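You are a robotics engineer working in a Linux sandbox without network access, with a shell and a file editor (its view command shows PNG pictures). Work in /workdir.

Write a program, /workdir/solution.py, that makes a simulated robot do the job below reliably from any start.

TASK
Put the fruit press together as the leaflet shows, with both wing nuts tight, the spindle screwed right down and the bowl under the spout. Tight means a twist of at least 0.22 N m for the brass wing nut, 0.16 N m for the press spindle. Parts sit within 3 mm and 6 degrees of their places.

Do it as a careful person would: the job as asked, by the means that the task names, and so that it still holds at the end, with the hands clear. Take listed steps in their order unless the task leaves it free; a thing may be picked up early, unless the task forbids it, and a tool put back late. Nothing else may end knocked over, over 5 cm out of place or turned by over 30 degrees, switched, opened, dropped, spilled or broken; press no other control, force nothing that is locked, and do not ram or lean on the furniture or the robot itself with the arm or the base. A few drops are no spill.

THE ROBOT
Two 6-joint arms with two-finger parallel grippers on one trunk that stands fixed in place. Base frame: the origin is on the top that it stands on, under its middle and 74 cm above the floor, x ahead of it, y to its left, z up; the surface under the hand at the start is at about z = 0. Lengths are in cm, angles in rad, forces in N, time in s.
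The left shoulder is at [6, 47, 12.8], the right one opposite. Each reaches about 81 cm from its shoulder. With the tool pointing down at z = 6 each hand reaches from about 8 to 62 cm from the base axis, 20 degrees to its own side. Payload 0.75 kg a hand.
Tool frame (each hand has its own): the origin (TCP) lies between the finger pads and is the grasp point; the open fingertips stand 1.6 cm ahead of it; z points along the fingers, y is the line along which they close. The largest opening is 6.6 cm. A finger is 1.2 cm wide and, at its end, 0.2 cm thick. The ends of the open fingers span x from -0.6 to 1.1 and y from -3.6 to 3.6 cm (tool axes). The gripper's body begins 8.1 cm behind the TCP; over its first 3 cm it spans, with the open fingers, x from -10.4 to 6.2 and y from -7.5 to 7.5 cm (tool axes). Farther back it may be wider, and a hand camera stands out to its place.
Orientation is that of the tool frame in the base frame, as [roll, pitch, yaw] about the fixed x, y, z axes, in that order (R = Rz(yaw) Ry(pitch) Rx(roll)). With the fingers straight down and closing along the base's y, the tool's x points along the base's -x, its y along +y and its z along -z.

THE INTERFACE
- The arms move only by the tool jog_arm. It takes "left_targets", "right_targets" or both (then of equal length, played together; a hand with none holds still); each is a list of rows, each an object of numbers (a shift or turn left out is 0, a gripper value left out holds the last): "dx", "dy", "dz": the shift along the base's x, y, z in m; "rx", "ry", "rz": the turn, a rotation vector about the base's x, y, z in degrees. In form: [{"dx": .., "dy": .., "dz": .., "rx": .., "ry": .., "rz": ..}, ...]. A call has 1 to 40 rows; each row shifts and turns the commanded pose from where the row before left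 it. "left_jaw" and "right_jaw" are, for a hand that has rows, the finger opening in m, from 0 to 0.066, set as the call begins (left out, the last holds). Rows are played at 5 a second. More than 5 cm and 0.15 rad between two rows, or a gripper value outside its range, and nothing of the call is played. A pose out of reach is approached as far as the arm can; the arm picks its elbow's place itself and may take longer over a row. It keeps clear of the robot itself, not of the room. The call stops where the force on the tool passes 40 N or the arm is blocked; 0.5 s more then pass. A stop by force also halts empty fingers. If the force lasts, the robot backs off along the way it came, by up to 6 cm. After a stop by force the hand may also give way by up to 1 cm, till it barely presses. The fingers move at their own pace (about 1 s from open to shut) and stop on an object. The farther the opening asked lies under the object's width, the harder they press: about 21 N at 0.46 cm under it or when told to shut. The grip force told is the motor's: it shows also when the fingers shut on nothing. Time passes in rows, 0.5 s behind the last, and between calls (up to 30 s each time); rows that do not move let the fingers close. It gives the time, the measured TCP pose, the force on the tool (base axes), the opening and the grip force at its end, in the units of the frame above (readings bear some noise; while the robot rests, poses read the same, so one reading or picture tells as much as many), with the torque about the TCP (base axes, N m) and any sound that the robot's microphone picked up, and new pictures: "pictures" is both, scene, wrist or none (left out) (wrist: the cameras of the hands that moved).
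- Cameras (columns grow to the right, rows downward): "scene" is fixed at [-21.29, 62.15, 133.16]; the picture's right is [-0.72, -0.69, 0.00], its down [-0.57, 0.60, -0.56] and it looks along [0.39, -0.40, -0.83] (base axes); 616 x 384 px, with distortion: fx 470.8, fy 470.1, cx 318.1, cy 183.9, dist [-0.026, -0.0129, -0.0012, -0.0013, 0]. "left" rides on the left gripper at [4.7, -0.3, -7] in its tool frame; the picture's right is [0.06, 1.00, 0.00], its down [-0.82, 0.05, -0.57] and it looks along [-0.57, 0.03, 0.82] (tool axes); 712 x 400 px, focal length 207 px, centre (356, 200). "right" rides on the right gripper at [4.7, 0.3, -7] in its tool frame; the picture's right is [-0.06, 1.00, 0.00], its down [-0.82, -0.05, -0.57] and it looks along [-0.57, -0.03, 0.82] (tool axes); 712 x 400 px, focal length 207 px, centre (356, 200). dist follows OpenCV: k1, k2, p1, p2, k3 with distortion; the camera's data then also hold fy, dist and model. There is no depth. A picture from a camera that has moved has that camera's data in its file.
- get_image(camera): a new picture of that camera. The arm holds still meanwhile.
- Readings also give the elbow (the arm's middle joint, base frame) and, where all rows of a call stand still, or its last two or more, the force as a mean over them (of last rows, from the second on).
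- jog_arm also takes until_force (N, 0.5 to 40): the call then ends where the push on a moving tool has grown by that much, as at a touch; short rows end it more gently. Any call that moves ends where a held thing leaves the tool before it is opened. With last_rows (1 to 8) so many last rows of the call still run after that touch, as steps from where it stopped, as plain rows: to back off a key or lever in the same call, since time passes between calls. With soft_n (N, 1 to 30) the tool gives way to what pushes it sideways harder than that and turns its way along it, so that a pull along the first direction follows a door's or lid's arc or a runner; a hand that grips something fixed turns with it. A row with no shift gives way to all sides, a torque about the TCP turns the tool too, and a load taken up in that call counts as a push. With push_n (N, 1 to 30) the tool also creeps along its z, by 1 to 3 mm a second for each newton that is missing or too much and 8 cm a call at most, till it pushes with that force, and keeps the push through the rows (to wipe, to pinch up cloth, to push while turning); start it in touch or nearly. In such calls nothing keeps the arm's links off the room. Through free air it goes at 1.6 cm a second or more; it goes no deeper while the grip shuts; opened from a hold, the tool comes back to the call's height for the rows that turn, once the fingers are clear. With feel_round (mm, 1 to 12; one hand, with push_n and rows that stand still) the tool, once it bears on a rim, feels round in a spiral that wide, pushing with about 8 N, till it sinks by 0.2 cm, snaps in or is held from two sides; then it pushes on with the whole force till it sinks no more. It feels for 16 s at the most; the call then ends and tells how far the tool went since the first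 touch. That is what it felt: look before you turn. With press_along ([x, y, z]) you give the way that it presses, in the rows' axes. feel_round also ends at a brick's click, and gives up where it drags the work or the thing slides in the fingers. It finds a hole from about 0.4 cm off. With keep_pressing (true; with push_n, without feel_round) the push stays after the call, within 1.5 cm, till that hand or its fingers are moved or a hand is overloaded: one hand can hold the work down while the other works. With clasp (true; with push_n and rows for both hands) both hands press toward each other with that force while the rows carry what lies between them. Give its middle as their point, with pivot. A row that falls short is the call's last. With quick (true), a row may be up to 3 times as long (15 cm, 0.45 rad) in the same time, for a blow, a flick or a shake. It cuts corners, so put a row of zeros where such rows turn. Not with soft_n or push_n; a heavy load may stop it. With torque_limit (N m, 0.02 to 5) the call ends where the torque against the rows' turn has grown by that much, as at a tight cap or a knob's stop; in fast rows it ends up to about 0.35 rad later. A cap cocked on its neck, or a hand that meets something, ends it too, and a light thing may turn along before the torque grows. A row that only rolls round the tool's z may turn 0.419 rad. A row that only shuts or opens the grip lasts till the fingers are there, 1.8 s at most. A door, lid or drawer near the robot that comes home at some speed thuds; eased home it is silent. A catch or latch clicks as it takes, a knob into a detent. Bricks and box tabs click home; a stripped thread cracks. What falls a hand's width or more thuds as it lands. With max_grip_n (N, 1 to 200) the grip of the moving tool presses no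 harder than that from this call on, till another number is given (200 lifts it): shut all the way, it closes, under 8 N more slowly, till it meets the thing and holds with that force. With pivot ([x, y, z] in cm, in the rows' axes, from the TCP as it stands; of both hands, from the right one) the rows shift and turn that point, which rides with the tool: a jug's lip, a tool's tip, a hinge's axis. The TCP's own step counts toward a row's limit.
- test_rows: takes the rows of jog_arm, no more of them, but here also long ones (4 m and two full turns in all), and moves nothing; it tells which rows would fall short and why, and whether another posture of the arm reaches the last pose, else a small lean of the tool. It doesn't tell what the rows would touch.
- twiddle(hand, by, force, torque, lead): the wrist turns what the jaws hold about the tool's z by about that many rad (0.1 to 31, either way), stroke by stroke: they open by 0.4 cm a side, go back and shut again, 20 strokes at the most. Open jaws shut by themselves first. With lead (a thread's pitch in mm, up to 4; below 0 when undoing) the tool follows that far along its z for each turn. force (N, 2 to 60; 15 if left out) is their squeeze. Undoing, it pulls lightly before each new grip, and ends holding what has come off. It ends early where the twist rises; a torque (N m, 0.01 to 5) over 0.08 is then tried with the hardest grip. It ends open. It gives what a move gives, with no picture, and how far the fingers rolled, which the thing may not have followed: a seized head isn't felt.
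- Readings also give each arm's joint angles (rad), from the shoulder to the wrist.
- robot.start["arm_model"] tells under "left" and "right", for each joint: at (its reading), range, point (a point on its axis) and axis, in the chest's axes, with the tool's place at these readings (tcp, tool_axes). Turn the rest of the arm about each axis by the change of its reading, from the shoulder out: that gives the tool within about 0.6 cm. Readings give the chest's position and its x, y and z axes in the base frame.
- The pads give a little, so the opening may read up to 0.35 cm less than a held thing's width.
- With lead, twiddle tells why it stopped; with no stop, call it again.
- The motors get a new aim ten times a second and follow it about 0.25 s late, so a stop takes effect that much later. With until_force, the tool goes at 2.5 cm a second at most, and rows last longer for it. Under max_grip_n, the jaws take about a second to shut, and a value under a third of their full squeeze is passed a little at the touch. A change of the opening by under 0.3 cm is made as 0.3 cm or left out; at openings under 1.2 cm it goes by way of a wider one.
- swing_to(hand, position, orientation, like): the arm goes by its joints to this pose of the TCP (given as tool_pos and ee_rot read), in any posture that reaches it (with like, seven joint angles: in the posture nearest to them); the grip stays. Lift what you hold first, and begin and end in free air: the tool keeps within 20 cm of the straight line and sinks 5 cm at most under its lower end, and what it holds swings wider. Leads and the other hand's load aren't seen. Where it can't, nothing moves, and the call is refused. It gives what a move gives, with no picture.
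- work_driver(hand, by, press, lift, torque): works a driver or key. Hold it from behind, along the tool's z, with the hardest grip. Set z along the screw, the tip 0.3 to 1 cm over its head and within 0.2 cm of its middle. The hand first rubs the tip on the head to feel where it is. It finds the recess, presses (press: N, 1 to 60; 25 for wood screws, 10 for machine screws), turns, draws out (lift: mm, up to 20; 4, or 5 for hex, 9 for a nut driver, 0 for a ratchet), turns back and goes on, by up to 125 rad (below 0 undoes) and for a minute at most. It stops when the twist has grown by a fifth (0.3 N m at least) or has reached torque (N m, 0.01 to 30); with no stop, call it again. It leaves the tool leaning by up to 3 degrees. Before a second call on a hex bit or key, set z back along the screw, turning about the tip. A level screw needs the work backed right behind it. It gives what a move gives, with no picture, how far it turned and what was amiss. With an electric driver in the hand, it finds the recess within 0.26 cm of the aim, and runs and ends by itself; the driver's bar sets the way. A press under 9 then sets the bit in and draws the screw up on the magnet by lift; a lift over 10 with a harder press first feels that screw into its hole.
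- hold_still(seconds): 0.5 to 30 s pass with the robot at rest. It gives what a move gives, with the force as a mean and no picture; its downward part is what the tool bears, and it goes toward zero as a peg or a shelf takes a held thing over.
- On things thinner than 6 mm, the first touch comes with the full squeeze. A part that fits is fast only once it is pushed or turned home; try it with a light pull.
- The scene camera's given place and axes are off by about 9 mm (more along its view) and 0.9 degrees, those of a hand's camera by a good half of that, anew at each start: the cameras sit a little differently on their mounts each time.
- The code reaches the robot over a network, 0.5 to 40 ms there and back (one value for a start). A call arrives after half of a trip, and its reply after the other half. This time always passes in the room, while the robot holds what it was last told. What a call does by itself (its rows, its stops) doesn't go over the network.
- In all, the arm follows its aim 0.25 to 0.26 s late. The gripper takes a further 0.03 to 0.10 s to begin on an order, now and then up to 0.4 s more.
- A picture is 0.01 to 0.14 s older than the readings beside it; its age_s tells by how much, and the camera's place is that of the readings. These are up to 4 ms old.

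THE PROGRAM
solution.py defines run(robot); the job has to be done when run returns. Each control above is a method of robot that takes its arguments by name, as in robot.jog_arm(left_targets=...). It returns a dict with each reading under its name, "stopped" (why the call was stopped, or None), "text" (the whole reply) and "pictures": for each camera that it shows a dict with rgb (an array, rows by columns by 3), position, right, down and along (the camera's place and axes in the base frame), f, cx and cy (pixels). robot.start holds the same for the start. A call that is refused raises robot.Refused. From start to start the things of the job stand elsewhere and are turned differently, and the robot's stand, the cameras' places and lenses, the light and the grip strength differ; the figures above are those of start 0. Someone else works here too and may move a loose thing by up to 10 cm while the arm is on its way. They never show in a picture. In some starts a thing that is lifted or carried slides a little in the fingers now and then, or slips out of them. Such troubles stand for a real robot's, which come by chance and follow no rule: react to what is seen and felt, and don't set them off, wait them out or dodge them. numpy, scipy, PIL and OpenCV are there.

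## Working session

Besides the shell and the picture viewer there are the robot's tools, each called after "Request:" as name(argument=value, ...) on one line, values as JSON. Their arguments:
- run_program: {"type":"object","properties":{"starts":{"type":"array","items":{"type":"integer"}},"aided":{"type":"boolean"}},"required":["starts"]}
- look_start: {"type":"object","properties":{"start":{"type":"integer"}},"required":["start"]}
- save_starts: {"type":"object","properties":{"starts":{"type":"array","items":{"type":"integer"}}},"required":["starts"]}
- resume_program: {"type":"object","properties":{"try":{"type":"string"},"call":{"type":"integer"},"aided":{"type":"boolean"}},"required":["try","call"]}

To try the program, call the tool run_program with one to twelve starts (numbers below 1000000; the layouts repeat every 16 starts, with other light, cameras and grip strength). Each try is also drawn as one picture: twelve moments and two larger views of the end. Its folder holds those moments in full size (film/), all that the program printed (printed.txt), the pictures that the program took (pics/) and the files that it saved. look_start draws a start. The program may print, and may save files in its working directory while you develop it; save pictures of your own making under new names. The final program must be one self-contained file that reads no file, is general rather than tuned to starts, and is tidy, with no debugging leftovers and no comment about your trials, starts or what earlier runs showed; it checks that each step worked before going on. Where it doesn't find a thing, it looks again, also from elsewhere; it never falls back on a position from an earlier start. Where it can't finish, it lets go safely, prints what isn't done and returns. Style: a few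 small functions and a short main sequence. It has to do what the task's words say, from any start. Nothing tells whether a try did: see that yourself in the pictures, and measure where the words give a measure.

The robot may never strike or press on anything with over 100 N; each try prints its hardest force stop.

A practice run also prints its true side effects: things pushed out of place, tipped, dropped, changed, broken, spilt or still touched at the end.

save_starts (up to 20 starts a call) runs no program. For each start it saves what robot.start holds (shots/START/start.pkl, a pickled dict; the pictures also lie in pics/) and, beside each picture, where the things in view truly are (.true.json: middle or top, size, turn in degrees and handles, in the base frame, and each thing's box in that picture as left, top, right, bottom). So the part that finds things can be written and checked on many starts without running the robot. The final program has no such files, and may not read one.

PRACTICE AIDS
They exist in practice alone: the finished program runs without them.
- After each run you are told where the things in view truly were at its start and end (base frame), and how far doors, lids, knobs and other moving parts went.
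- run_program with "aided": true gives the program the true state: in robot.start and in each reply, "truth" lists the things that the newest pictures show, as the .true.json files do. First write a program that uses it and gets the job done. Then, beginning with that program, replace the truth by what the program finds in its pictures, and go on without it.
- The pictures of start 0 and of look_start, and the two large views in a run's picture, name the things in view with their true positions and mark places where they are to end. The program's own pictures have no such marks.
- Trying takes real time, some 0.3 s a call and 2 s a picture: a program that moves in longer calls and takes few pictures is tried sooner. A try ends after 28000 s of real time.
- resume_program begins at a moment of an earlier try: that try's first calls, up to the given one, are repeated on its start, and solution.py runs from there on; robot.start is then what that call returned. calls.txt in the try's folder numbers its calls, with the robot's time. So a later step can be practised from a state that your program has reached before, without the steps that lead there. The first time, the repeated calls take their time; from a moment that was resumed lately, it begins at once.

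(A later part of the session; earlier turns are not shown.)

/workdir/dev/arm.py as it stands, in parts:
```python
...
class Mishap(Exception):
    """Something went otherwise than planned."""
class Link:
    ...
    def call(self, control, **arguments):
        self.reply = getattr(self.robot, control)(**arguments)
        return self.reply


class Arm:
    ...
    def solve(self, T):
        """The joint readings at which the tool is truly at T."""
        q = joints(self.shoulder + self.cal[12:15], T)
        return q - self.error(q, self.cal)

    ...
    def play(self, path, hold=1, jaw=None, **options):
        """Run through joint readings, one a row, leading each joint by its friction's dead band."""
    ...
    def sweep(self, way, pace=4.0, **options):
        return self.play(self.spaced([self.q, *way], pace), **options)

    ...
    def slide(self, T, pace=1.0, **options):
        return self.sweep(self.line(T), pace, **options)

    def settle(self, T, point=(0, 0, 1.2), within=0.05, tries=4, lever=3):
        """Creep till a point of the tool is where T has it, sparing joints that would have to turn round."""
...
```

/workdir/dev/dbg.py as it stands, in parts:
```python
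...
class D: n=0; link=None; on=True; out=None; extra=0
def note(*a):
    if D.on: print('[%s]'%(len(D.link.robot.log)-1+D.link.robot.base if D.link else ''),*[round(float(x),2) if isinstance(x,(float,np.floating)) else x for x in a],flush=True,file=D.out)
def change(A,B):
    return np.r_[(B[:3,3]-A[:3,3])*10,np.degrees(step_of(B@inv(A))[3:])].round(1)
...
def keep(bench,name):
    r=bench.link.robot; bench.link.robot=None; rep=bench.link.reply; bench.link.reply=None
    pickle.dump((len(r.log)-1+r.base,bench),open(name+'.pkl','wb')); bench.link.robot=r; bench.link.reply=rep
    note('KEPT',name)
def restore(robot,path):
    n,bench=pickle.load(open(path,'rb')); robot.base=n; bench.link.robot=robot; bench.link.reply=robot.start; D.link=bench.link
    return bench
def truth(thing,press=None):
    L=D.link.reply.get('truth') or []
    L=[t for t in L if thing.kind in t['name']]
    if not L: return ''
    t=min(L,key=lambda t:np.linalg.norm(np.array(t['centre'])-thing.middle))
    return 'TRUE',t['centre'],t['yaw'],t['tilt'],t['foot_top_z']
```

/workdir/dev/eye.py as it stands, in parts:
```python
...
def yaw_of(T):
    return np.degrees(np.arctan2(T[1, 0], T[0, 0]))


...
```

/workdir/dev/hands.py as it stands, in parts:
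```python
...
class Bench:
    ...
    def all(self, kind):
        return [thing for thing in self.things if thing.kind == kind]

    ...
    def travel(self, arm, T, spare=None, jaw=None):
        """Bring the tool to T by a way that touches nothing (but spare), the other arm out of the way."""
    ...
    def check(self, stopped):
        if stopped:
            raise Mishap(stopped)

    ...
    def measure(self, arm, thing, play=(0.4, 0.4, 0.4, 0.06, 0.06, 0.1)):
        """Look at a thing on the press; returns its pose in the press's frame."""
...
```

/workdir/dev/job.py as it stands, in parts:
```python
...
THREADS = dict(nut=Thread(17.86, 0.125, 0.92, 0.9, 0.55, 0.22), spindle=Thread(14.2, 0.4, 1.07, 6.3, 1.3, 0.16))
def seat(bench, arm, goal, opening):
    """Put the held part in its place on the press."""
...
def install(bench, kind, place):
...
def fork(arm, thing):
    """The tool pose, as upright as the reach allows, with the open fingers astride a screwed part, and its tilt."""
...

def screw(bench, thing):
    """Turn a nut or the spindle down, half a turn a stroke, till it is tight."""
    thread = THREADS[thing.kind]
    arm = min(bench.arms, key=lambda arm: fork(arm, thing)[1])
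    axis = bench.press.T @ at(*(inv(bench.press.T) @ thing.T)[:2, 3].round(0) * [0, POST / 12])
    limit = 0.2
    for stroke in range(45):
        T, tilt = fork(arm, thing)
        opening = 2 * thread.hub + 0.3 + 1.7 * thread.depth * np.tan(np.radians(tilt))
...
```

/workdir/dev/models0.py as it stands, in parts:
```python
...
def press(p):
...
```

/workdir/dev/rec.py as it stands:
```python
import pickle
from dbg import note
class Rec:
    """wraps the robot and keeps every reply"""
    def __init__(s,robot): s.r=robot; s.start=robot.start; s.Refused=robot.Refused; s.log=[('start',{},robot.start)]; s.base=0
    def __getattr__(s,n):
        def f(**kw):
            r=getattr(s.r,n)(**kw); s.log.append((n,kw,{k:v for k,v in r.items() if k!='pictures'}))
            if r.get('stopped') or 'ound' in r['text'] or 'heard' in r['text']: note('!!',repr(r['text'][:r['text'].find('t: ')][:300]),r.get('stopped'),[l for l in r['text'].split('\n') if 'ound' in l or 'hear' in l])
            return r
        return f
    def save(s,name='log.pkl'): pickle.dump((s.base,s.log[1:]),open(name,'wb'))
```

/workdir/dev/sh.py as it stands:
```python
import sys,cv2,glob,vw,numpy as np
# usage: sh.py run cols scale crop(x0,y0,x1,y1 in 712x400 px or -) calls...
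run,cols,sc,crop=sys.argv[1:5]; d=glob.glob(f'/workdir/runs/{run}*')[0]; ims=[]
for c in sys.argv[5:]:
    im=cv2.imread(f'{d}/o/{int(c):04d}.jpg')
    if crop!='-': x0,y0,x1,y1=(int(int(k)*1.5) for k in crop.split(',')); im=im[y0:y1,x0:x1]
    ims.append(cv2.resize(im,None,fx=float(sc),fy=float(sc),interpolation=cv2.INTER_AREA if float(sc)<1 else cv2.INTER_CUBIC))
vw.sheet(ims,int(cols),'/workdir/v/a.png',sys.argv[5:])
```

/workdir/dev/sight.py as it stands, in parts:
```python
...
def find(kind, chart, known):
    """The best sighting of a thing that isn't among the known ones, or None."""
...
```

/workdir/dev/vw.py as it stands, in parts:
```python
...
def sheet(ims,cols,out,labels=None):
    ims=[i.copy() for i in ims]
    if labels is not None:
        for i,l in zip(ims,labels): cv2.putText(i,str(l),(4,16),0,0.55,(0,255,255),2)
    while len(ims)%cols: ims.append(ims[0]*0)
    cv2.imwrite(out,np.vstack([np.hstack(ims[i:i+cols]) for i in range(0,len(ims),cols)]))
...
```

```bash
cd /workdir; cut -c1-170 runs/019*/notes.txt | head -120
```

```text
[489] PLAN beam 5.4 right 3 [-0.41  0.   -0.91] [ 0.    0.   16.51] True
[489] travel left [2.7] 15
[490] travel right [2.1] 16
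[492] spot beam 0.54 [-0.1 -0.4  1.4  0.3  0.  -0.1]
[494] spot beam 0.55 [ 0.  -0.2  1.1  0.2 -0.   0. ]
[497] at grasp 0.07 [ 0.4 -0.7 -0.2 -0.1  0.2 -0.2] [1.3 0.7 1.7]
[499] width 2.96
[501] held 0.58 [-0.1 -0.1  0.6  0.1 -0.1  0.2] ('TRUE', [39.6, -24.4, 4.0], -87.0, 1, [2.8, 5.3])
[501] travel right [1.4, 2.6, 2.7] 42
[504] held 0.55 [-0.  -0.1  0.1  0.2  0.1 -0.3] ('TRUE', [25.8, 4.8, 21.4], 90.0, 1, [20.0, 22.7])
[504] press 0.57 [-0.2  0.4 -0.   0.1  0.2 -0.2]
[505] held 0.54 [-0.1  0.   0.2  0.2 -0.  -0.1] ('TRUE', [25.8, 4.8, 21.3], 90.0, 1, [20.0, 22.6])
[509] hover 5.17 0.03 [ 0.2  0.2 -0.9 -0.   0.4  0.2]
[510] held 0.56 [ 0.5  0.1 -0.7 -0.4  0.2  0.3] ('TRUE', [31.0, 5.1, 20.9], 90.0, 1, [19.7, 22.0])
[514] hover 0.09 0.06 [ 0.5  0.2 -1.2 -0.5 -0.1  0. ]
[517] lower 2.25 [ 1.3 -0.5 23.7  0.  -0.1  0. ] [5.2, 8.3, -0.9]
[518] held 0.54 [-0.4 -0.   0.5  0.2 -0.1 -0.2] ('TRUE', [31.1, 5.1, 19.8], 90.0, 0, [18.6, 20.9])
[518] depth [0.42 0.35] [ 4.4  8.4 -1.6]
[519] lower 1.4 [-0.1 -0.7 14.7  0.4 -0.3  0.1] [3.6, 3.1, -3.6]
[520] held 0.54 [ 0.1  0.  -0.  -0.   0.1 -0. ] ('TRUE', [30.9, 5.0, 18.9], 90.0, 0, [17.7, 20.1])
[521] lower 0.6 [-0.3 -1.5  9.4  0.1 -0.1  0.3] [-0.9, -3.9, -4.6]
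[522] held 0.53 [-0.  -0.   0.  -0.1 -0.1  0. ] ('TRUE', [30.9, 4.9, 18.3], 90.0, 0, [17.2, 19.5])
[523] lower -0.1 [-0.2  0.1  3.9  0.4 -0.4  0.1] [-0.3, -1.5, -3.3]
[524] held 0.54 [-0.1 -0.   0.2  0.1  0.3 -0.1] ('TRUE', [30.9, 5.1, 17.8], 90.0, 0, [16.7, 18.9])
[527] press 0.45 [ 0.6  0.3  2.8 -0.1 -0.1 -0.2]
[527] measure beam 0.58 [-0.06 -0.06 16.48] -89.84 0.11 ('TRUE', [30.9, 5.1, 17.6], 90.0, 0, [16.5, 18.7])
[527] KEPT beam0
[527] PLAN nut 4.06 right 1.84 [ 0.14  0.   -0.99] [  0.   -11.81  18.65] True
[527] travel right [1.8, 3.1] 20
[529] spot nut 0.58 [-0.8  0.1  0.4 -0.   0.   0.2]
[531] spot nut 0.65 [-0.4  0.3 -0.5  0.1 -0.2 -0.2]
[536] at grasp 0.08 [ 0.5 -0.5  1.   0.1 -0.  -0.1] [-0.1 -0.4  3. ]
[538] width 1.68
[540] held 0.62 [ 0.1 -0.4  0.5 -0.2 -0.   0.2] ('TRUE', [18.0, -27.7, 2.3], -72.0, 1, [1.2, 3.4])
[540] travel right [1.1, 2.7, 0.8] 28
[542] held 0.58 [ 0.  -0.1 -0.1 -0.2  0.3 -0. ] ('TRUE', [21.0, -51.7, 1.1], -162.0, 0, [0.0, 2.1])
[542] press 0.45 [ 1.1 -0.7  1.9  0.2  0.   0.1]
[547] hover 0.69 0.11 [-0.3 -1.   0.5  0.3  0.4 -0.2]
[548] held 0.58 [ 0.  -0.   0.   0.5 -0.3 -0.4] ('TRUE', [30.9, -6.9, 20.8], 180.0, 0, [19.8, 21.9])
[548] press 0.47 [ 1.1 -0.6  1.5  0.2  0.1  0. ]
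[550] hover 0.15 0.05 [ 0.3 -0.3 -0.6  0.   0.1 -0.2]
[551] lower -0.15 [ 0.5  0.2 -0.7  0.3 -0.3 -0. ] [3.6, 6.1, 4.1]
[554] press 0.45 [ 0.6 -0.5  0.9  0.1  0.1  0.1]
[554] measure nut 0.53 [  0.03 -11.82  18.62] -0.67 0.74 ('TRUE', [31.0, -6.8, 19.7], 180.0, 0, [18.7, 20.8])
[554] KEPT nut0
[554] travel right [1.3, 3.1, 1.2] 37
[556] press 0.5 [ 0.3 -0.1  0.9 -0.2 -0.1  0.1]
[556] measure nut 0.57 [  0.01 -11.88  18.68] -0.68 0.58 ('TRUE', [31.0, -6.8, 19.7], 180.0, 0, [18.7, 20.8])
[560] fork 0 [-0.5  0.1  0.5 -0.   0.4  0.2] -121.22
[561] turned 224.69 [-0.7 -1.5  2.1] [1.3, 1.8, 0.7] [-0.01, 0.01, 0.07] None 2.11
[565] press 0.47 [ 0.4 -0.4  0.8 -0.  -0.2 -0. ]
[565] measure nut 0.59 [ -0.   -11.87  18.55] 174.47 0.2 ('TRUE', [31.0, -6.8, 19.6], -6.0, 0, [18.6, 20.7])
[569] fork 0 [ 1.  -1.1 -0.8  0.1 -0.4 -0.1] -116.16
[570] turned 224.94 [-1.1 -1.2  1.9] [2.0, 4.0, 3.2] [-0.03, 0.08, 0.08] None 2.15
[574] press 0.49 [ 0.1 -0.1  0.2 -0.3 -0.  -0. ]
[574] measure nut 0.57 [ -0.   -11.93  18.52] -10.4 0.16 ('TRUE', [31.0, -6.8, 19.6], 170.0, 0, [18.5, 20.6])
[580] fork 0 [-0.5 -0.6  2.4  0.3 -0.2 -0. ] -111.25
[581] turned 224.92 [ 1.4 -2.   4.6] [0.5, -1.2, -0.3] [0.03, -0.03, 0.07] None 2.16
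[585] press 0.49 [ 0.1 -0.1  0.8 -0.3 -0.   0. ]
[585] measure nut 0.54 [ -0.01 -11.92  18.44] 166.18 0.05 ('TRUE', [31.0, -6.8, 19.5], -14.0, 0, [18.5, 20.6])
[590] fork 0 [-0.1 -1.1 -1.1 -0.1 -0.3 -0.1] -107.71
[591] turned 224.76 [-1.5 -1.2  0.1] [0.3, -0.3, -1.3] [0.05, -0.01, 0.09] None 2.17
[595] press 0.5 [ 0.3 -0.4  1.2 -0.2 -0.   0. ]
[595] measure nut 0.56 [ -0.   -11.87  18.34] -17.42 0.07 ('TRUE', [31.0, -6.8, 19.4], 162.0, 0, [18.4, 20.5])
[599] fork 0 [ 0.1 -0.7  1.2 -0.1  0.2 -0.3] -104.07
[600] turned 224.72 [ 0.1 -2.3  1.3] [1.9, 3.8, 1.0] [-0.05, 0.05, 0.1] None 2.04
[604] press 0.51 [-0.1 -0.5  1.9  0.  -0.1 -0. ]
[604] measure nut 0.55 [  0.03 -11.83  18.3 ] 159.21 0.2 ('TRUE', [31.0, -6.8, 19.4], -21.0, 0, [18.3, 20.4])
[609] fork 0 [ 0.2  0.1 -0.2 -0.  -0.1 -0.2] -100.73
[610] turned 224.32 [-0.8 -1.9  1.1] [1.2, -0.2, -1.6] [-0.04, -0.03, 0.04] None 2.15
[614] press 0.5 [ 0.5 -0.1  1.7 -0.2 -0.1 -0.1]
[614] measure nut 0.54 [  0.01 -11.89  18.18] -22.38 0.09 ('TRUE', [31.0, -6.8, 19.3], 158.0, 0, [18.3, 20.4])
[617] fork 0 [-0.5  0.5  1.2 -0.2 -0.2  0.1] -99.26
[618] turned 224.7 [-1.  -2.   1.5] [1.0, 1.1, -0.6] [-0.07, 0.01, 0.08] None 2.17
[622] press 0.5 [ 0.1 -0.2  1.6 -0.2 -0.1  0.1]
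[622] measure nut 0.54 [  0.   -11.89  18.14] 156.27 0.09 ('TRUE', [31.0, -6.8, 19.3], -24.0, 0, [18.2, 20.3])
[626] fork 0 [-0.4 -1.  -1.2 -0.4  0.3 -0. ] -97.97
[627] turned 224.76 [ 0.7 -2.3 -1.1] [0.4, 1.6, 0.0] [0.04, 0.02, 0.09] None 2.12
[631] press 0.51 [ 0.  -0.3  1.4 -0.2 -0.   0.1]
[631] measure nut 0.56 [  0.   -11.88  18.06] -27.69 0.1 ('TRUE', [31.0, -6.8, 19.2], 152.0, 0, [18.1, 20.2])
[636] fork 0 [ 0.6 -0.8  3.1  0.1  0.   0. ] -94.18
[637] turned 224.93 [ 0.6 -1.9  3.6] [1.1, 1.3, -0.7] [-0.05, 0.03, 0.1] None 2.15
[641] press 0.51 [ 0.2 -0.1  1.5 -0.1 -0.  -0. ]
[641] measure nut 0.53 [  0.   -11.87  18.  ] 149.02 0.12 ('TRUE', [31.0, -6.8, 19.1], -31.0, 0, [18.1, 20.2])
[645] fork 0 [-0.7 -1.3  0.1  0.   0.3  0. ] -90.87
[646] turned 224.46 [ 0.1 -2.3  0.4] [2.7, 3.2, -0.1] [-0.03, 0.07, 0.1] None 2.17
[650] press 0.5 [ 0.6  0.   1.1 -0.1  0.2 -0. ]
[650] measure nut 0.53 [ -0.03 -11.88  18.04] -33.27 0.11 ('TRUE', [31.0, -6.8, 19.1], 147.0, 0, [18.0, 20.1])
[655] fork 0 [-0.1 -0.5  1.1  0.1  0.1 -0. ] -88.48
[656] turned 224.67 [ 0.8 -3.   0.9] [1.0, 1.0, -0.8] [0.0, -0.01, 0.08] None 2.13
[660] press 0.49 [ 0.4 -0.5  1.  -0.1  0.2  0. ]
[660] measure nut 0.56 [ -0.03 -11.85  17.93] 144.93 0.11 ('TRUE', [31.0, -6.8, 19.0], -35.0, 0, [18.0, 20.1])
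[664] fork 0 [-0.5  0.2 -0.8 -0.3 -0.  -0.1] -86.4
[665] !! '' stopped in row 29 (right hand): the torque grew by the amount asked; the commanded pose is now the measured one []
[665] turned 191.4 [ 1.3 -2.4 -0.8] [1.5, 1.9, 1.1] [-0.04, 0.04, -0.05] stopped in row 29 (right hand): the torque grew by the amount asked; the commanded pose is now th
[668] press 0.52 [ 0.7 -0.8  1.6  0.2  0.2 -0. ]
[668] measure nut 0.49 [  0.03 -11.8   17.93] -6.29 0.26 ('TRUE', [31.0, -6.8, 19.0], 174.0, 0, [17.9, 20.0])
[668] KEPT nut0t
```

```bash
cd /workdir/dev; ls ../runs | tail -3; ls ../runs/019_start13/*.pkl
cat > exp.py <<'E'
from job import *
from rec import Rec
import traceback
def run(robot):
    robot=Rec(robot); D.out=open('notes.txt','w'); D.extra=0
    b=restore(robot,'/workdir/runs/019_start13/nut0t.pkl')
    try:
        thing=[t for t in b.all('nut') if t.placed][0]; arm=b.arms[1]
        found=b.measure(arm,thing,(0.05,0.05,0.4,0.01,0.01,0.3))
        T,tilt=fork(arm,thing)
        b.travel(arm,T@at(z=-BACK),jaw=3.1)
        arm.settle(T@at(z=.3-BACK),within=.15,tries=2); arm.slide(T@at(z=-.3),.7); arm.settle(T,within=.15,tries=2)
        arm.play([],hold=2,jaw=2.14); q0=arm.q[5]; c=0
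        for k in range(46):
            d=10 if k<3 else 2.5; c+=d
            r=b.link.call('jog_arm',right_targets=[dict(rz=-d/2)]*2+[{}]*3)
            note('step',c,np.degrees(arm.q[5]-q0),r['right_ft_torque'],r['right_force'],arm.width,r['right_finger_force'],truth(thing)[2:3],r['text'][:r['text'].find('t: ')][:150])
            if abs(r['right_ft_torque'][2])>2.2: break
    except Exception: traceback.print_exc(file=D.out); note(b.link.reply['text'][:300])
    note(b.link.reply['text'][-400:], list(b.link.reply))
    robot.save()
E
```

```text
018_start20
018_start38
019_start13
../runs/019_start13/beam0.pkl
../runs/019_start13/log.pkl
../runs/019_start13/nut0.pkl
../runs/019_start13/nut0t.pkl
```

Request:
resume_program(try="019_start13", call=668, aided=true)

```text
start 13: the program ran to its end; ended at 1311 s after 52 calls; force stops 0; side effects: press nut is still touched; picture: runs/020_start13/film.png
truly, at the start (base frame, cm): press stave middle [42.1, 40.6, 4.6], turned -119.0 degrees; press stave middle [40.1, 37.1, 4.6], turned -119.0 degrees; press stave middle [38.1, 33.6, 4.6], turned -119.0 degrees; press stave middle [36.2, 30.1, 4.6], turned -119.0 degrees; press stave middle [47.8, 37.4, 4.6], turned -119.0 degrees; press stave middle [45.9, 33.9, 4.6], turned -119.0 degrees; press stave middle [43.9, 30.4, 4.6], turned -119.0 degrees; press stave middle [41.9, 26.9, 4.6], turned -119.0 degrees; press hoop middle [47.6, 56.7, 0.9], turned 171.0 degrees; drain grid middle [25.0, 58.7, 0.8], turned 137.0 degrees; pressing plate middle [54.5, 10.4, 1.9], turned 13.0 degrees; packing block middle [10.8, -23.3, 1.2], turned 42.0 degrees; cross beam middle [39.7, -24.5, 1.1], turned -87.0 degrees; cider bowl middle [7.6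, -8.6, 1.7], turned -169.0 degrees; brass wing nut middle [17.8, -27.7, 1.1], turned -72.0 degrees; brass wing nut middle [21.0, -51.7, 1.1], turned -162.0 degrees
truly, at the end (base frame, cm): press stave middle [33.5, -1.3, 10.4], turned 112.0 degrees; press stave middle [24.8, 2.4, 10.4], turned -157.0 degrees; press stave middle [28.4, 11.3, 10.4], turned -66.0 degrees; press stave middle [37.3, 7.6, 10.4], turned -157.0 degrees; press stave middle [28.4, -1.2, 10.4], turned -112.0 degrees; press stave middle [33.6, 11.3, 10.4], turned -113.0 degrees; press stave middle [24.7, 7.6, 10.4], turned 158.0 degrees; press stave middle [37.3, 2.4, 10.4], turned 158.0 degrees; press hoop middle [31.2, 5.1, 13.9], turned 158.0 degrees; pressing plate middle [31.0, 5.0, 9.9], turned 16.0 degrees; packing block middle [31.0, 5.0, 13.0], turned 1.0 degrees; cross beam middle [30.9, 5.0, 17.6], turned 90.0 degrees; cider bowl middle [7.6, -8.6, 1.7], turned -169.0 degrees; brass wing nut middle [31.0, -6.8, 19.0], turned 98.0 degrees; brass wing nut middle [21.0, -51.7, 1.1], turned -162.0 degrees; press spindle middle [37.6, -50.0, 1.1], turned -117.0 degrees
```

```bash
cd /workdir; cut -c1-260 runs/020*/notes.txt | head -80
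```

```text
[669] press 0.52 [ 1.1 -0.8  1.1 -0.1 -0.1  0.1]
[669] measure nut 0.5 [  0.01 -11.85  17.92] -6.38 0.2 ('TRUE', [31.0, -6.8, 19.0], 174.0, 0, [17.9, 20.0])
[669] travel right [0.9, 3.1, 0.9] 42
[677] step 10 9.59 [-0.1, 0.01, -0.03] [0.8, 0.5, -0.3] 2.11 0.0 (174.0,) 
[678] step 20 19.4 [-0.03, 0.02, 0.03] [3.8, 5.1, 1.0] 2.11 0.0 (174.0,) 
[679] step 30 29.38 [0.01, -0.02, 0.04] [0.8, 0.8, 0.2] 2.11 0.0 (174.0,) 
[680] step 32.5 31.77 [-0.01, 0.06, 0.03] [2.5, 1.5, -0.3] 2.11 0.1 (174.0,) 
[681] step 35.0 34.33 [-0.09, -0.05, 0.04] [0.7, 1.6, 0.0] 2.11 0.1 (174.0,) 
[682] step 37.5 36.94 [0.03, -0.03, 0.09] [0.1, 0.8, -2.2] 2.11 1.1 (174.0,) 
[683] step 40.0 39.16 [0.05, -0.04, 0.11] [0.5, 3.0, -1.7] 2.15 1.2 (174.0,) 
[684] step 42.5 41.79 [-0.04, 0.02, 0.13] [2.7, 5.7, -0.6] 2.15 1.2 (174.0,) 
[685] step 45.0 43.8 [-0.02, 0.11, 0.22] [4.7, 5.0, -0.6] 2.21 3.3 (174.0,) 
[686] step 47.5 45.86 [0.07, -0.01, 0.45] [0.8, 2.2, 0.0] 2.25 9.6 (173.0,) 
[687] step 50.0 48.54 [0.04, 0.1, 0.55] [3.9, 4.5, -0.2] 2.25 10.0 (171.0,) 
[688] step 52.5 50.93 [-0.01, 0.11, 0.56] [3.5, 4.4, -2.5] 2.25 10.9 (168.0,) 
[689] step 55.0 53.1 [0.01, 0.12, 0.62] [3.7, 5.0, -0.5] 2.26 10.4 (166.0,) 
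[690] step 57.5 55.54 [0.0, 0.11, 0.71] [3.1, 5.3, 0.0] 2.27 10.9 (164.0,) 
[691] step 60.0 58.04 [0.03, 0.15, 0.79] [4.5, 5.1, -0.2] 2.3 12.0 (162.0,) 
[692] step 62.5 60.35 [0.04, 0.1, 0.79] [4.6, 4.9, 2.5] 2.31 12.1 (160.0,) 
[693] step 65.0 62.91 [0.02, 0.1, 0.89] [4.9, 5.1, 2.1] 2.33 13.1 (158.0,) 
[694] step 67.5 65.14 [-0.01, 0.09, 0.95] [5.9, 6.6, 0.7] 2.38 17.3 (156.0,) 
[695] step 70.0 67.48 [0.0, -0.02, 0.94] [5.4, 6.9, -0.5] 2.38 17.9 (154.0,) 
[696] step 72.5 69.6 [-0.04, -0.01, 1.02] [6.5, 7.7, 0.1] 2.39 17.5 (152.0,) 
[697] step 75.0 72.01 [0.11, -0.09, 1.1] [2.7, 2.8, -0.8] 2.41 19.0 (150.0,) 
[698] step 77.5 74.64 [0.08, -0.01, 1.18] [4.8, 4.8, 0.4] 2.44 19.5 (148.0,) 
[699] step 80.0 76.72 [-0.01, 0.04, 1.23] [6.2, 6.1, -0.7] 2.44 20.6 (146.0,) 
[700] step 82.5 79.24 [0.02, 0.01, 1.3] [5.7, 5.8, -0.4] 2.47 20.7 (143.0,) 
[701] step 85.0 81.52 [0.02, 0.05, 1.33] [7.2, 8.8, -0.2] 2.5 21.7 (141.0,) 
[702] step 87.5 84.23 [-0.01, 0.07, 1.52] [7.6, 7.6, -0.1] 2.51 26.3 (139.0,) 
[703] step 90.0 86.19 [0.01, 0.05, 1.46] [8.2, 8.8, 1.2] 2.51 26.8 (137.0,) 
[704] step 92.5 88.9 [0.09, 0.07, 1.56] [7.9, 7.5, 0.5] 2.51 27.0 (134.0,) 
[705] step 95.0 91.03 [-0.13, -0.11, 1.54] [7.9, 7.8, 2.4] 2.52 27.4 (132.0,) 
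[706] step 97.5 93.7 [0.02, -0.01, 1.73] [7.0, 4.8, 0.2] 2.54 27.4 (130.0,) 
[707] step 100.0 95.9 [-0.02, -0.01, 1.73] [6.6, 5.8, 0.1] 2.54 27.1 (128.0,) 
[708] step 102.5 98.21 [-0.14, -0.11, 1.76] [9.1, 9.3, 1.1] 2.55 28.4 (126.0,) 
[709] step 105.0 100.84 [0.0, -0.06, 1.83] [8.6, 6.3, -0.4] 2.56 28.8 (123.0,) 
[710] step 107.5 103.43 [-0.05, -0.02, 1.9] [8.4, 7.7, 0.3] 2.57 29.3 (121.0,) 
[711] step 110.0 105.61 [-0.16, -0.13, 1.91] [9.7, 7.2, 1.0] 2.59 28.8 (119.0,) 
[712] step 112.5 108.01 [-0.01, 0.1, 1.99] [8.0, 7.1, -0.2] 2.6 30.1 (116.0,) 
[713] step 115.0 110.39 [-0.17, -0.17, 1.99] [10.5, 9.0, 2.0] 2.61 30.0 (114.0,) 
[714] step 117.5 112.66 [-0.15, -0.13, 2.03] [9.5, 8.1, 0.3] 2.63 30.8 (112.0,) 
[715] step 120.0 115.21 [-0.17, -0.12, 2.11] [9.4, 8.0, 0.5] 2.64 30.9 (110.0,) 
[716] step 122.5 117.74 [-0.23, -0.1, 2.09] [11.3, 9.7, 3.7] 2.65 30.8 (107.0,) 
[717] step 125.0 120.24 [-0.21, -0.09, 2.18] [9.8, 11.3, 2.6] 2.67 31.9 (105.0,) 
[718] step 127.5 122.65 [-0.12, -0.07, 2.2] [10.7, 10.2, 3.1] 2.67 32.1 (103.0,) 
[719] step 130.0 125.12 [-0.05, 0.04, 2.18] [10.4, 8.1, -0.3] 2.69 32.7 (100.0,) 
[720] step 132.5 127.52 [-0.18, 0.0, 2.28] [12.2, 11.6, 3.2] 2.7 32.9 (98.0,) 
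[720] .6, 3.2]
right_mean force: [12.31, 10.52, 2.89]
right_ft_torque: [-0.18, 0.0, 2.28]
right_gripper_width: 2.7
right_finger_force: 32.9
right_joint angles: [0.995, 0.412, 0.0, 1.093, 0.005, 1.639, 0.216]
right_elbow: [15.51, -32.4, 37.89]
right joints allow a turn about the tool's z of: [2.618, -3.316]
chest position: [0.01, 0.0, 12.81]
chest axes: [[1.0, 0.0, 0.0], [0.0, 1.0, 0.0], [0.0, 0.0, 1.0]] ['stopped', 'text', 't', 'left_tool_pos', 'left_ee_rot', 'left_force', 'left_mean force', 'left_ft_torque', 'left_gripper_width', 'left_finger_force', 'left_joint angles', 'left_elbow', 'right_too
```

```bash
cd /workdir/dev
python - <<'E'
s=open('job.py').read()
a=s.index("def screw(bench")
s=s[:a]+'''def stroke(bench, arm, thing):
    """Set the fork on a screwed part, turn it on by half a turn and draw back; True if the twist stopped it."""
    thread, (T, tilt) = THREADS[thing.kind], fork(arm, thing)
    opening = 2 * thread.hub + 0.3 + 1.7 * thread.depth * np.tan(np.radians(tilt))
    arm.slide(T @ at(z=0.3 - BACK))
    arm.settle(T @ at(z=0.3 - BACK), within=0.15, tries=2)
    bench.check(arm.slide(T @ at(z=-0.3), 0.7))
    arm.settle(T, within=0.15, tries=2)
    arm.play([], hold=2, jaw=opening)
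    start = arm.q
    note('fork', tilt, change(T, arm.tool), np.degrees(start[5]))  # dev
    stopped = arm.sweep([np.r_[start[:5], min(start[5] + np.radians(225), 2.85)]], torque_limit=thread.torque + 0.12)
    turned = max(0, np.degrees(arm.q[5] - start[5]) - 45)
    note('turned', turned, change(T, arm.tool)[:3], arm.force, bench.link.reply[arm.name + '_ft_torque'], arm.width)  # dev
    arm.sweep([arm.q - [0, 0, 0, 0, 0, 0.3]], jaw=opening + 1)
    bench.check(arm.slide(arm.tool @ at(z=-BACK)))
    thing.T = thing.T @ at(z=-thread.pitch * turned / 360, yaw=-turned)
    return bool(stopped) and 'torque' in stopped


def screw(bench, thing, goal):
    """Turn a nut or the spindle down till the twist has stopped it twice running on its seat."""
    thread, stops = THREADS[thing.kind], 0
    arm = min(bench.arms, key=lambda arm: fork(arm, thing)[1])
    bench.travel(arm, fork(arm, thing)[0] @ at(z=-BACK), jaw=2 * thread.hub + 1.5)
    for _ in range(50):
        found = bench.measure(arm, thing, (0.1, 0.1, 0.4, 0.01, 0.01, 0.3))
        thing.T = bench.press.T @ at(*goal[:2, 3], found[2, 3], yaw_of(found))
        if stops >= 2 and found[2, 3] < thread.seat + 0.25:
            return
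        stops = stops + 1 if stroke(bench, arm, thing) else 0
        bench.check(arm.sweep([arm.solve(fork(arm, thing)[0] @ at(z=-BACK))]))
    raise Mishap(f'the {thing.kind} does not get tight')
'''
open('job.py','w').write(s)
E
cat > exp.py <<'E'
from job import *
from rec import Rec
import traceback
def run(robot):
    robot=Rec(robot); D.out=open('notes.txt','w')
    b=restore(robot,'/workdir/runs/019_start13/nut0t.pkl')
    try:
        t=install(b,'nut',PLACES['nut'][1]); screw(b,t,PLACES['nut'][1][0]); keep(b,'nut1t')
        t=install(b,'spindle',PLACES['spindle'][0]); keep(b,'spindle'); screw(b,t,PLACES['spindle'][0][0]); keep(b,'spindlet')
        install(b,'bowl',PLACES['bowl'][0])
    except Exception: traceback.print_exc(file=D.out); note(b.link.reply['text'][:300])
    robot.save()
E
```

```text
(no output)
```

Request:
resume_program(try="019_start13", call=668, aided=true)

```text
start 13: the program ran to its end; ended at 1787 s after 283 calls; force stops 0; side effects: press screw is still touched; picture: runs/021_start13/film.png
truly, at the start (base frame, cm): press stave middle [42.1, 40.6, 4.6], turned -119.0 degrees; press stave middle [40.1, 37.1, 4.6], turned -119.0 degrees; press stave middle [38.1, 33.6, 4.6], turned -119.0 degrees; press stave middle [36.2, 30.1, 4.6], turned -119.0 degrees; press stave middle [47.8, 37.4, 4.6], turned -119.0 degrees; press stave middle [45.9, 33.9, 4.6], turned -119.0 degrees; press stave middle [43.9, 30.4, 4.6], turned -119.0 degrees; press stave middle [41.9, 26.9, 4.6], turned -119.0 degrees; press hoop middle [47.6, 56.7, 0.9], turned 171.0 degrees; drain grid middle [25.0, 58.7, 0.8], turned 137.0 degrees; pressing plate middle [54.5, 10.4, 1.9], turned 13.0 degrees; packing block middle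 [10.8, -23.3, 1.2], turned 42.0 degrees; cross beam middle [39.7, -24.5, 1.1], turned -87.0 degrees; cider bowl middle [7.6, -8.6, 1.7], turned -169.0 degrees; brass wing nut middle [17.8, -27.7, 1.1], turned -72.0 degrees; brass wing nut middle [21.0, -51.7, 1.1], turned -162.0 degrees
truly, at the end (base frame, cm): press stave middle [33.5, -1.3, 10.4], turned 112.0 degrees; press stave middle [24.8, 2.4, 10.4], turned -157.0 degrees; press stave middle [28.4, 11.3, 10.4], turned -66.0 degrees; press stave middle [37.3, 7.6, 10.4], turned -157.0 degrees; press stave middle [28.4, -1.2, 10.4], turned -112.0 degrees; press stave middle [33.6, 11.3, 10.4], turned -113.0 degrees; press stave middle [24.7, 7.6, 10.4], turned 158.0 degrees; press stave middle [37.3, 2.4, 10.4], turned 158.0 degrees; press hoop middle [31.2, 5.1, 13.9], turned 158.0 degrees; pressing plate middle [31.0, 5.0, 9.9], turned 16.0 degrees; packing block middle [31.0, 5.0, 13.0], turned 1.0 degrees; cross beam middle [30.9, 5.0, 17.6], turned 90.0 degrees; cider bowl middle [7.6, -8.6, 1.7], turned -169.0 degrees; brass wing nut middle [31.0, -6.8, 19.0], turned 174.0 degrees; brass wing nut middle [31.0, 16.8, 18.9], turned -161.0 degrees; press spindle middle [30.9, 5.0, 21.9], turned 116.0 degrees
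```

```bash
cd /workdir; grep -n "KEPT\|PLAN" runs/021*/notes.txt | cut -c1-120; grep -v "\] press\|\] fork" runs/021*/notes.txt | awk '/KEPT nut1t/{f=1} f' | cut -c1-170 | head -60; echo; grep -v "\] press" runs/021*/notes.txt | grep -B9 "KEPT nut1t" | cut -c1-170
```

```text
1:[668] PLAN nut 9.47 right 1.84 [-0.14  0.   -0.99] [ 22.5 -18.    0. ] False
13:[689] PLAN nut 5.17 left 1.84 [-0.53  0.   -0.85] [ 0.   11.81 18.65] True
88:[842] KEPT nut1t
89:[842] PLAN spindle 4.0 right 1.2 [ 0.   -0.84 -0.55] [ 0.  0. 18.] True
[842] KEPT nut1t
[842] PLAN spindle 4.0 right 1.2 [ 0.   -0.84 -0.55] [ 0.  0. 18.] True
[842] travel left [1.2, 3.1] 16
[843] travel right [3.1] 9
[845] spot spindle 0.66 [ 1.1  2.1  0.4 -0.6 -1.2  2. ]
[847] spot spindle 0.63 [ 0.4 -0.2 -0.1 -0.7 -0.8 -0.3]
[852] at grasp 0.16 [ 0.1 -1.5  0.3 -0.   0.4 -0.5] [-1.4 -0.5  0. ]
[854] width 1.29
[856] held 0.59 [ 0.7 -1.2  0.8 -2.8  1.6  2.2] ('TRUE', [37.5, -49.7, 2.6], -117.0, 90, [1.2, 4.0])
[856] travel right [1.4, 2.7, 0.8] 46
[859] held 0.58 [ 0.  -0.1 -0.2  0.1  0.   0. ] ('TRUE', [30.3, 5.1, 22.4], 121.0, 6, [18.7, 26.1])
[861] hover 0.7 0.05 [ 0.3 -0.3 -0.5 -0.2 -0.  -0.1]
[862] held 0.57 [ 0.   0.   0.1 -0.   0.2  0. ] ('TRUE', [30.8, 5.0, 22.6], 119.0, 5, [18.9, 26.3])
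[866] hover 0.1 0.16 [-0.6 -1.3 -2.7 -0.8  0.4 -0.4]
[867] lower -0.15 [ 2.   2.4  5.2  0.6 -0.6 -0. ] [-0.2, 0.5, 2.8]
[869] held 0.57 [-0.   0.  -0.1 -0.1  0.   0. ] ('TRUE', [30.9, 5.1, 22.1], 120.0, 4, [18.4, 25.9])
[874] hover 0.65 0.26 [-0.2  2.2  4.2  0.7 -0.4  0.1]
[875] held 0.57 [ 0.  -0.   0.1 -0.   0.2  0. ] ('TRUE', [30.7, 5.1, 23.1], 120.0, 4, [19.5, 26.8])
[877] hover 0.56 0.04 [-0.3  0.1  0.7  0.1  0.   0.4]
[878] held 0.57 [ 0.   0.   0.  -0.1 -0.  -0. ] ('TRUE', [30.8, 5.0, 22.6], 120.0, 5, [18.9, 26.3])
[882] hover 0.09 0.1 [0.6 0.8 0.  0.3 0.4 0.1]
[883] lower -0.15 [ 1.3  0.7  5.8  0.7 -0.3 -0. ] [1.1, 0.5, 3.3]
[885] held 0.56 [-0.  -0.  -0.1 -0.1  0.   0.1] ('TRUE', [30.8, 5.0, 22.2], 119.0, 5, [18.5, 25.9])
[890] hover 0.43 0.08 [-0.6 -0.3  1.1  0.1  0.3 -0.5]
[891] lower -0.15 [ 2.1  2.   4.9  0.8 -0.7  0.2] [0.8, 1.5, 2.6]
[893] held 0.58 [-0.  -0.  -0.  -0.1  0.1  0.1] ('TRUE', [30.9, 5.2, 22.4], 120.0, 4, [18.7, 26.1])
[898] hover 0.37 0.04 [-0.2  0.2 -0.7  0.4  0.3  0.4]
[899] lower -0.15 [-0.1 -0.2  7.3  0.8 -0.   0.1] [0.1, 0.1, 2.7]
[901] held 0.57 [ 0.   0.   0.  -0.   0.1  0. ] ('TRUE', [30.7, 4.7, 22.3], 120.0, 5, [18.6, 26.1])
[906] hover 0.38 0.04 [ 0.3  0.2  0.3 -0.3 -0.  -0.1]
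[907] lower -0.15 [ 2.1  2.3  5.6  0.6 -0.3  0.2] [-1.2, 1.2, 3.4]
[909] held 0.56 [ 0.   0.   0.  -0.1  0.1  0. ] ('TRUE', [30.9, 5.2, 22.5], 119.0, 4, [18.8, 26.1])
[913] hover 0.24 0.13 [-1.2  0.4  1.2 -0.   0.3  0.3]
[914] lower -0.15 [-0.2  0.5  6.   1.  -0.2  0. ] [0.4, 0.9, 1.8]
[916] held 0.55 [-0.  -0.  -0.1 -0.  -0.1  0. ] ('TRUE', [30.8, 4.9, 22.5], 120.0, 4, [18.8, 26.2])
[918] hover 0.27 0.03 [-0.2 -0.  -0.5  0.   0.1 -0.1]
[919] lower -0.15 [ 2.7  1.8  5.4  0.7 -0.6  0.1] [-1.4, -0.3, 4.9]
[921] held 0.59 [ 0.   0.   0.1 -0.2  0.2  0.1] ('TRUE', [30.9, 5.2, 22.2], 119.0, 4, [18.5, 25.9])
[926] hover 0.6 0.24 [-1.3  1.9  2.2  1.1  0.2  0.5]
[927] held 0.56 [-0. -0.  0. -0. -0.  0.] ('TRUE', [30.8, 5.0, 22.9], 120.0, 4, [19.2, 26.6])
[930] hover 0.35 0.01 [-0.   0.1  0.3 -0.2 -0.4  0. ]
[931] lower -0.15 [ 0.7  2.2  5.1  0.5 -1.   0.4] [-0.2, 2.6, 4.7]
[933] held 0.58 [ 0.   0.  -0.2 -0.7  0.7  0.5] ('TRUE', [30.9, 4.9, 22.1], 119.0, 3, [18.4, 25.8])
[938] hover 0.59 0.11 [-0.  -0.7  2.8 -0.2 -0.2 -0.2]
[939] held 0.56 [ 0.   0.   0.  -0.1  0.1  0.1] ('TRUE', [30.6, 4.9, 22.9], 119.0, 4, [19.2, 26.7])
[944] hover 0.37 0.09 [-0.3  0.8 -0.7  0.2  0.1  0.3]
[945] lower -0.15 [ 1.2  2.4  7.   0.7 -0.6  0.5] [1.1, 2.5, 5.3]
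[947] held 0.57 [-0.  -0.  -0.1 -0.3 -0.1  0.1] ('TRUE', [30.6, 5.0, 22.6], 119.0, 4, [18.9, 26.3])
[949] hover 0.33 0.05 [-0.  -0.3 -1.3 -0.2  0.2 -0. ]
[950] lower -0.15 [ 0.2 -0.2  3.9  0.2 -0.3 -0.4] [-0.9, -2.5, 7.3]
Traceback (most recent call last):
  File "/workdir/dev/exp.py", line 9, in run
    t=install(b,'spindle',PLACES['spindle'][0]); keep(b,'spindle'); screw(b,t,PLACES['spindle'][0][0]); keep(b,'spindlet')
  File "/workdir/dev/job.py", line 83, in install
    (seat_beam if kind == 'beam' else seat)(bench, arm, goal, grip.opening)
    ~~~~~~~~~~~~~~~~~~~~~~~~~~~~~~~~~~~~~~~^^^^^^^^^^^^^^^^^^^^^^^^^^^^^^^^
  File "/workdir/dev/job.py", line 26, in seat
    raise Mishap(f'the {kind} does not go in')
arm.Mishap: the spindle does not go in
[951] t: 1786.9

[822] measure nut 0.51 [ 0.15 11.85 17.71] -174.21 0.51 ('TRUE', [31.0, 16.8, 19.0], 6.0, 0, [18.0, 20.1])
[826] fork 0 [ 0.3  0.1  0.7  0.  -0.2 -0. ] -55.87
[827] !! '' stopped in row 29 (left hand): the torque grew by the amount asked; the commanded pose is now the measured one []
[827] turned 153.02 [-0.6  1.3  0.9] [-0.6  2.  -1.4] [-0.05, 0.03, -0.04] 2.02
[831] measure nut 0.49 [-0.01 11.85 17.81] 24.32 0.51 ('TRUE', [31.0, 16.8, 19.0], -155.0, 0, [17.9, 20.0])
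[837] fork 0 [-0.3 -0.3 -0.5  0.1 -0.2 -0.2] -74.33
[838] !! '' stopped in row 10 (left hand): the torque grew by the amount asked; the commanded pose is now the measured one []
[838] turned 1.2 [ 2.  -0.8 -0.2] [ 0.7 -0.5  1. ] [0.01, 0.02, 0.05] 2.0
[842] measure nut 0.54 [ 0.08 11.87 17.66] 18.68 0.44 ('TRUE', [31.0, 16.8, 18.9], -161.0, 0, [17.9, 20.0])
[842] KEPT nut1t
```

```bash
cd /workdir/dev; python sh.py 021 2 0.9 130,40,580,340 847 856 862 947; grep "\] press" ../runs/021*/notes.txt | tail -5
```

```text
[921] press 0.44 [ 0.7  0.  -0.1 -0.1 -0.  -0.1]
[927] press 0.44 [ 0.9 -0.  -0.5 -0.  -0.  -0. ]
[933] press 0.47 [ 0.5 -0.2 -0.3 -0.1 -0.  -0.1]
[939] press 0.47 [ 0.8 -0.  -0.7 -0.1 -0.  -0.1]
[947] press 0.5 [ 0.7 -0.1 -1.  -0.1 -0.  -0.2]
```

View /workdir/v/a.png

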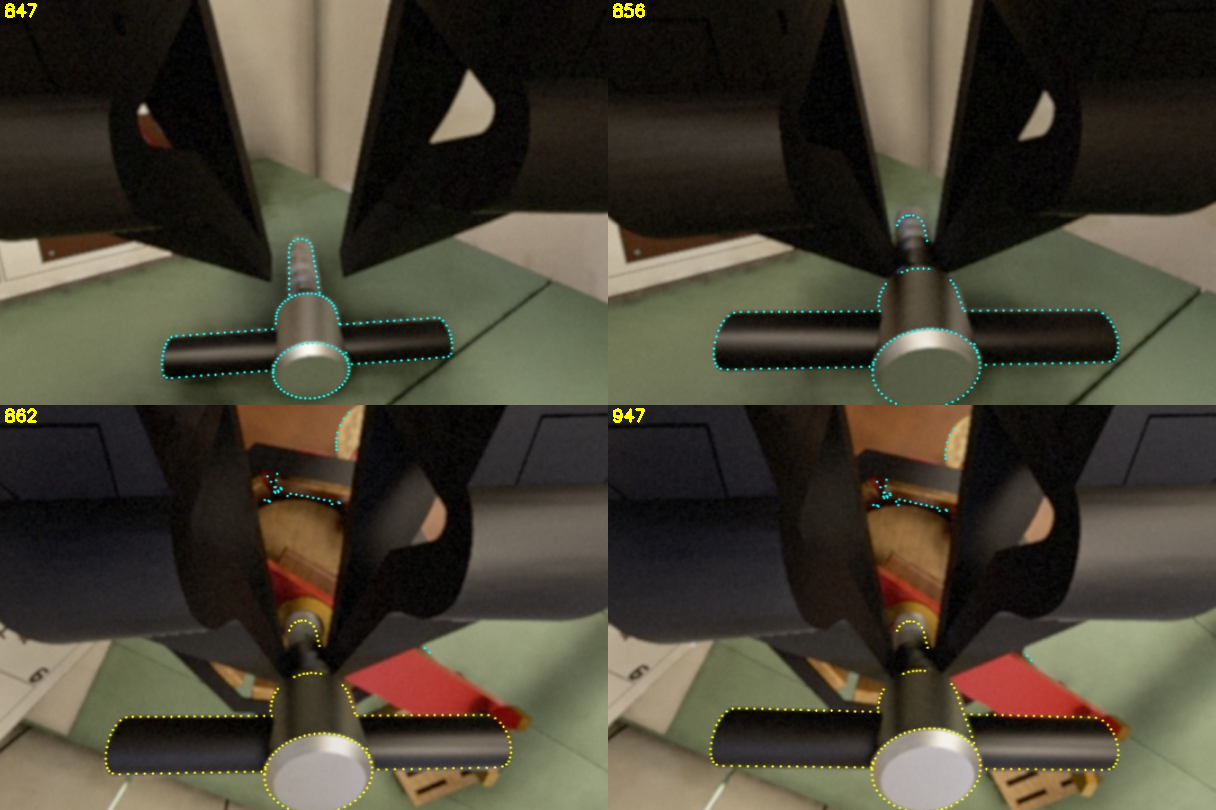

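```bash
cd /workdir/dev; python - <<'E'
import cv2,vw,numpy as np,glob,json
fs=sorted(glob.glob('/workdir/runs/021*/pics/*right.png'),key=lambda f:int(f.split('/')[-1].split('_')[0]))
print([f.split('/')[-1][:-10] for f in fs])
sp=[f for f in fs if int(f.split('/')[-1].split('_')[0])>900][:4]
def g(f): return vw.up(cv2.imread(f)[:,:,::-1],.6)
ims=[vw.big(g(sp[1])[180:360,260:450],2.6),vw.big(g(sp[2])[170:350,260:450],2.6),vw.big(g(sp[3])[170:350,260:450],2.6)]
vw.sheet(ims,3,'/workdir/v/a.png',[f[-14:] for f in sp[1:]])
E
```

```text
['728', '730', '732', '739', '741', '749', '910', '912', '921', '925', '928', '935', '941', '944', '951', '959', '967', '975', '982', '987', '993', '1000', '1006', '1014']
```

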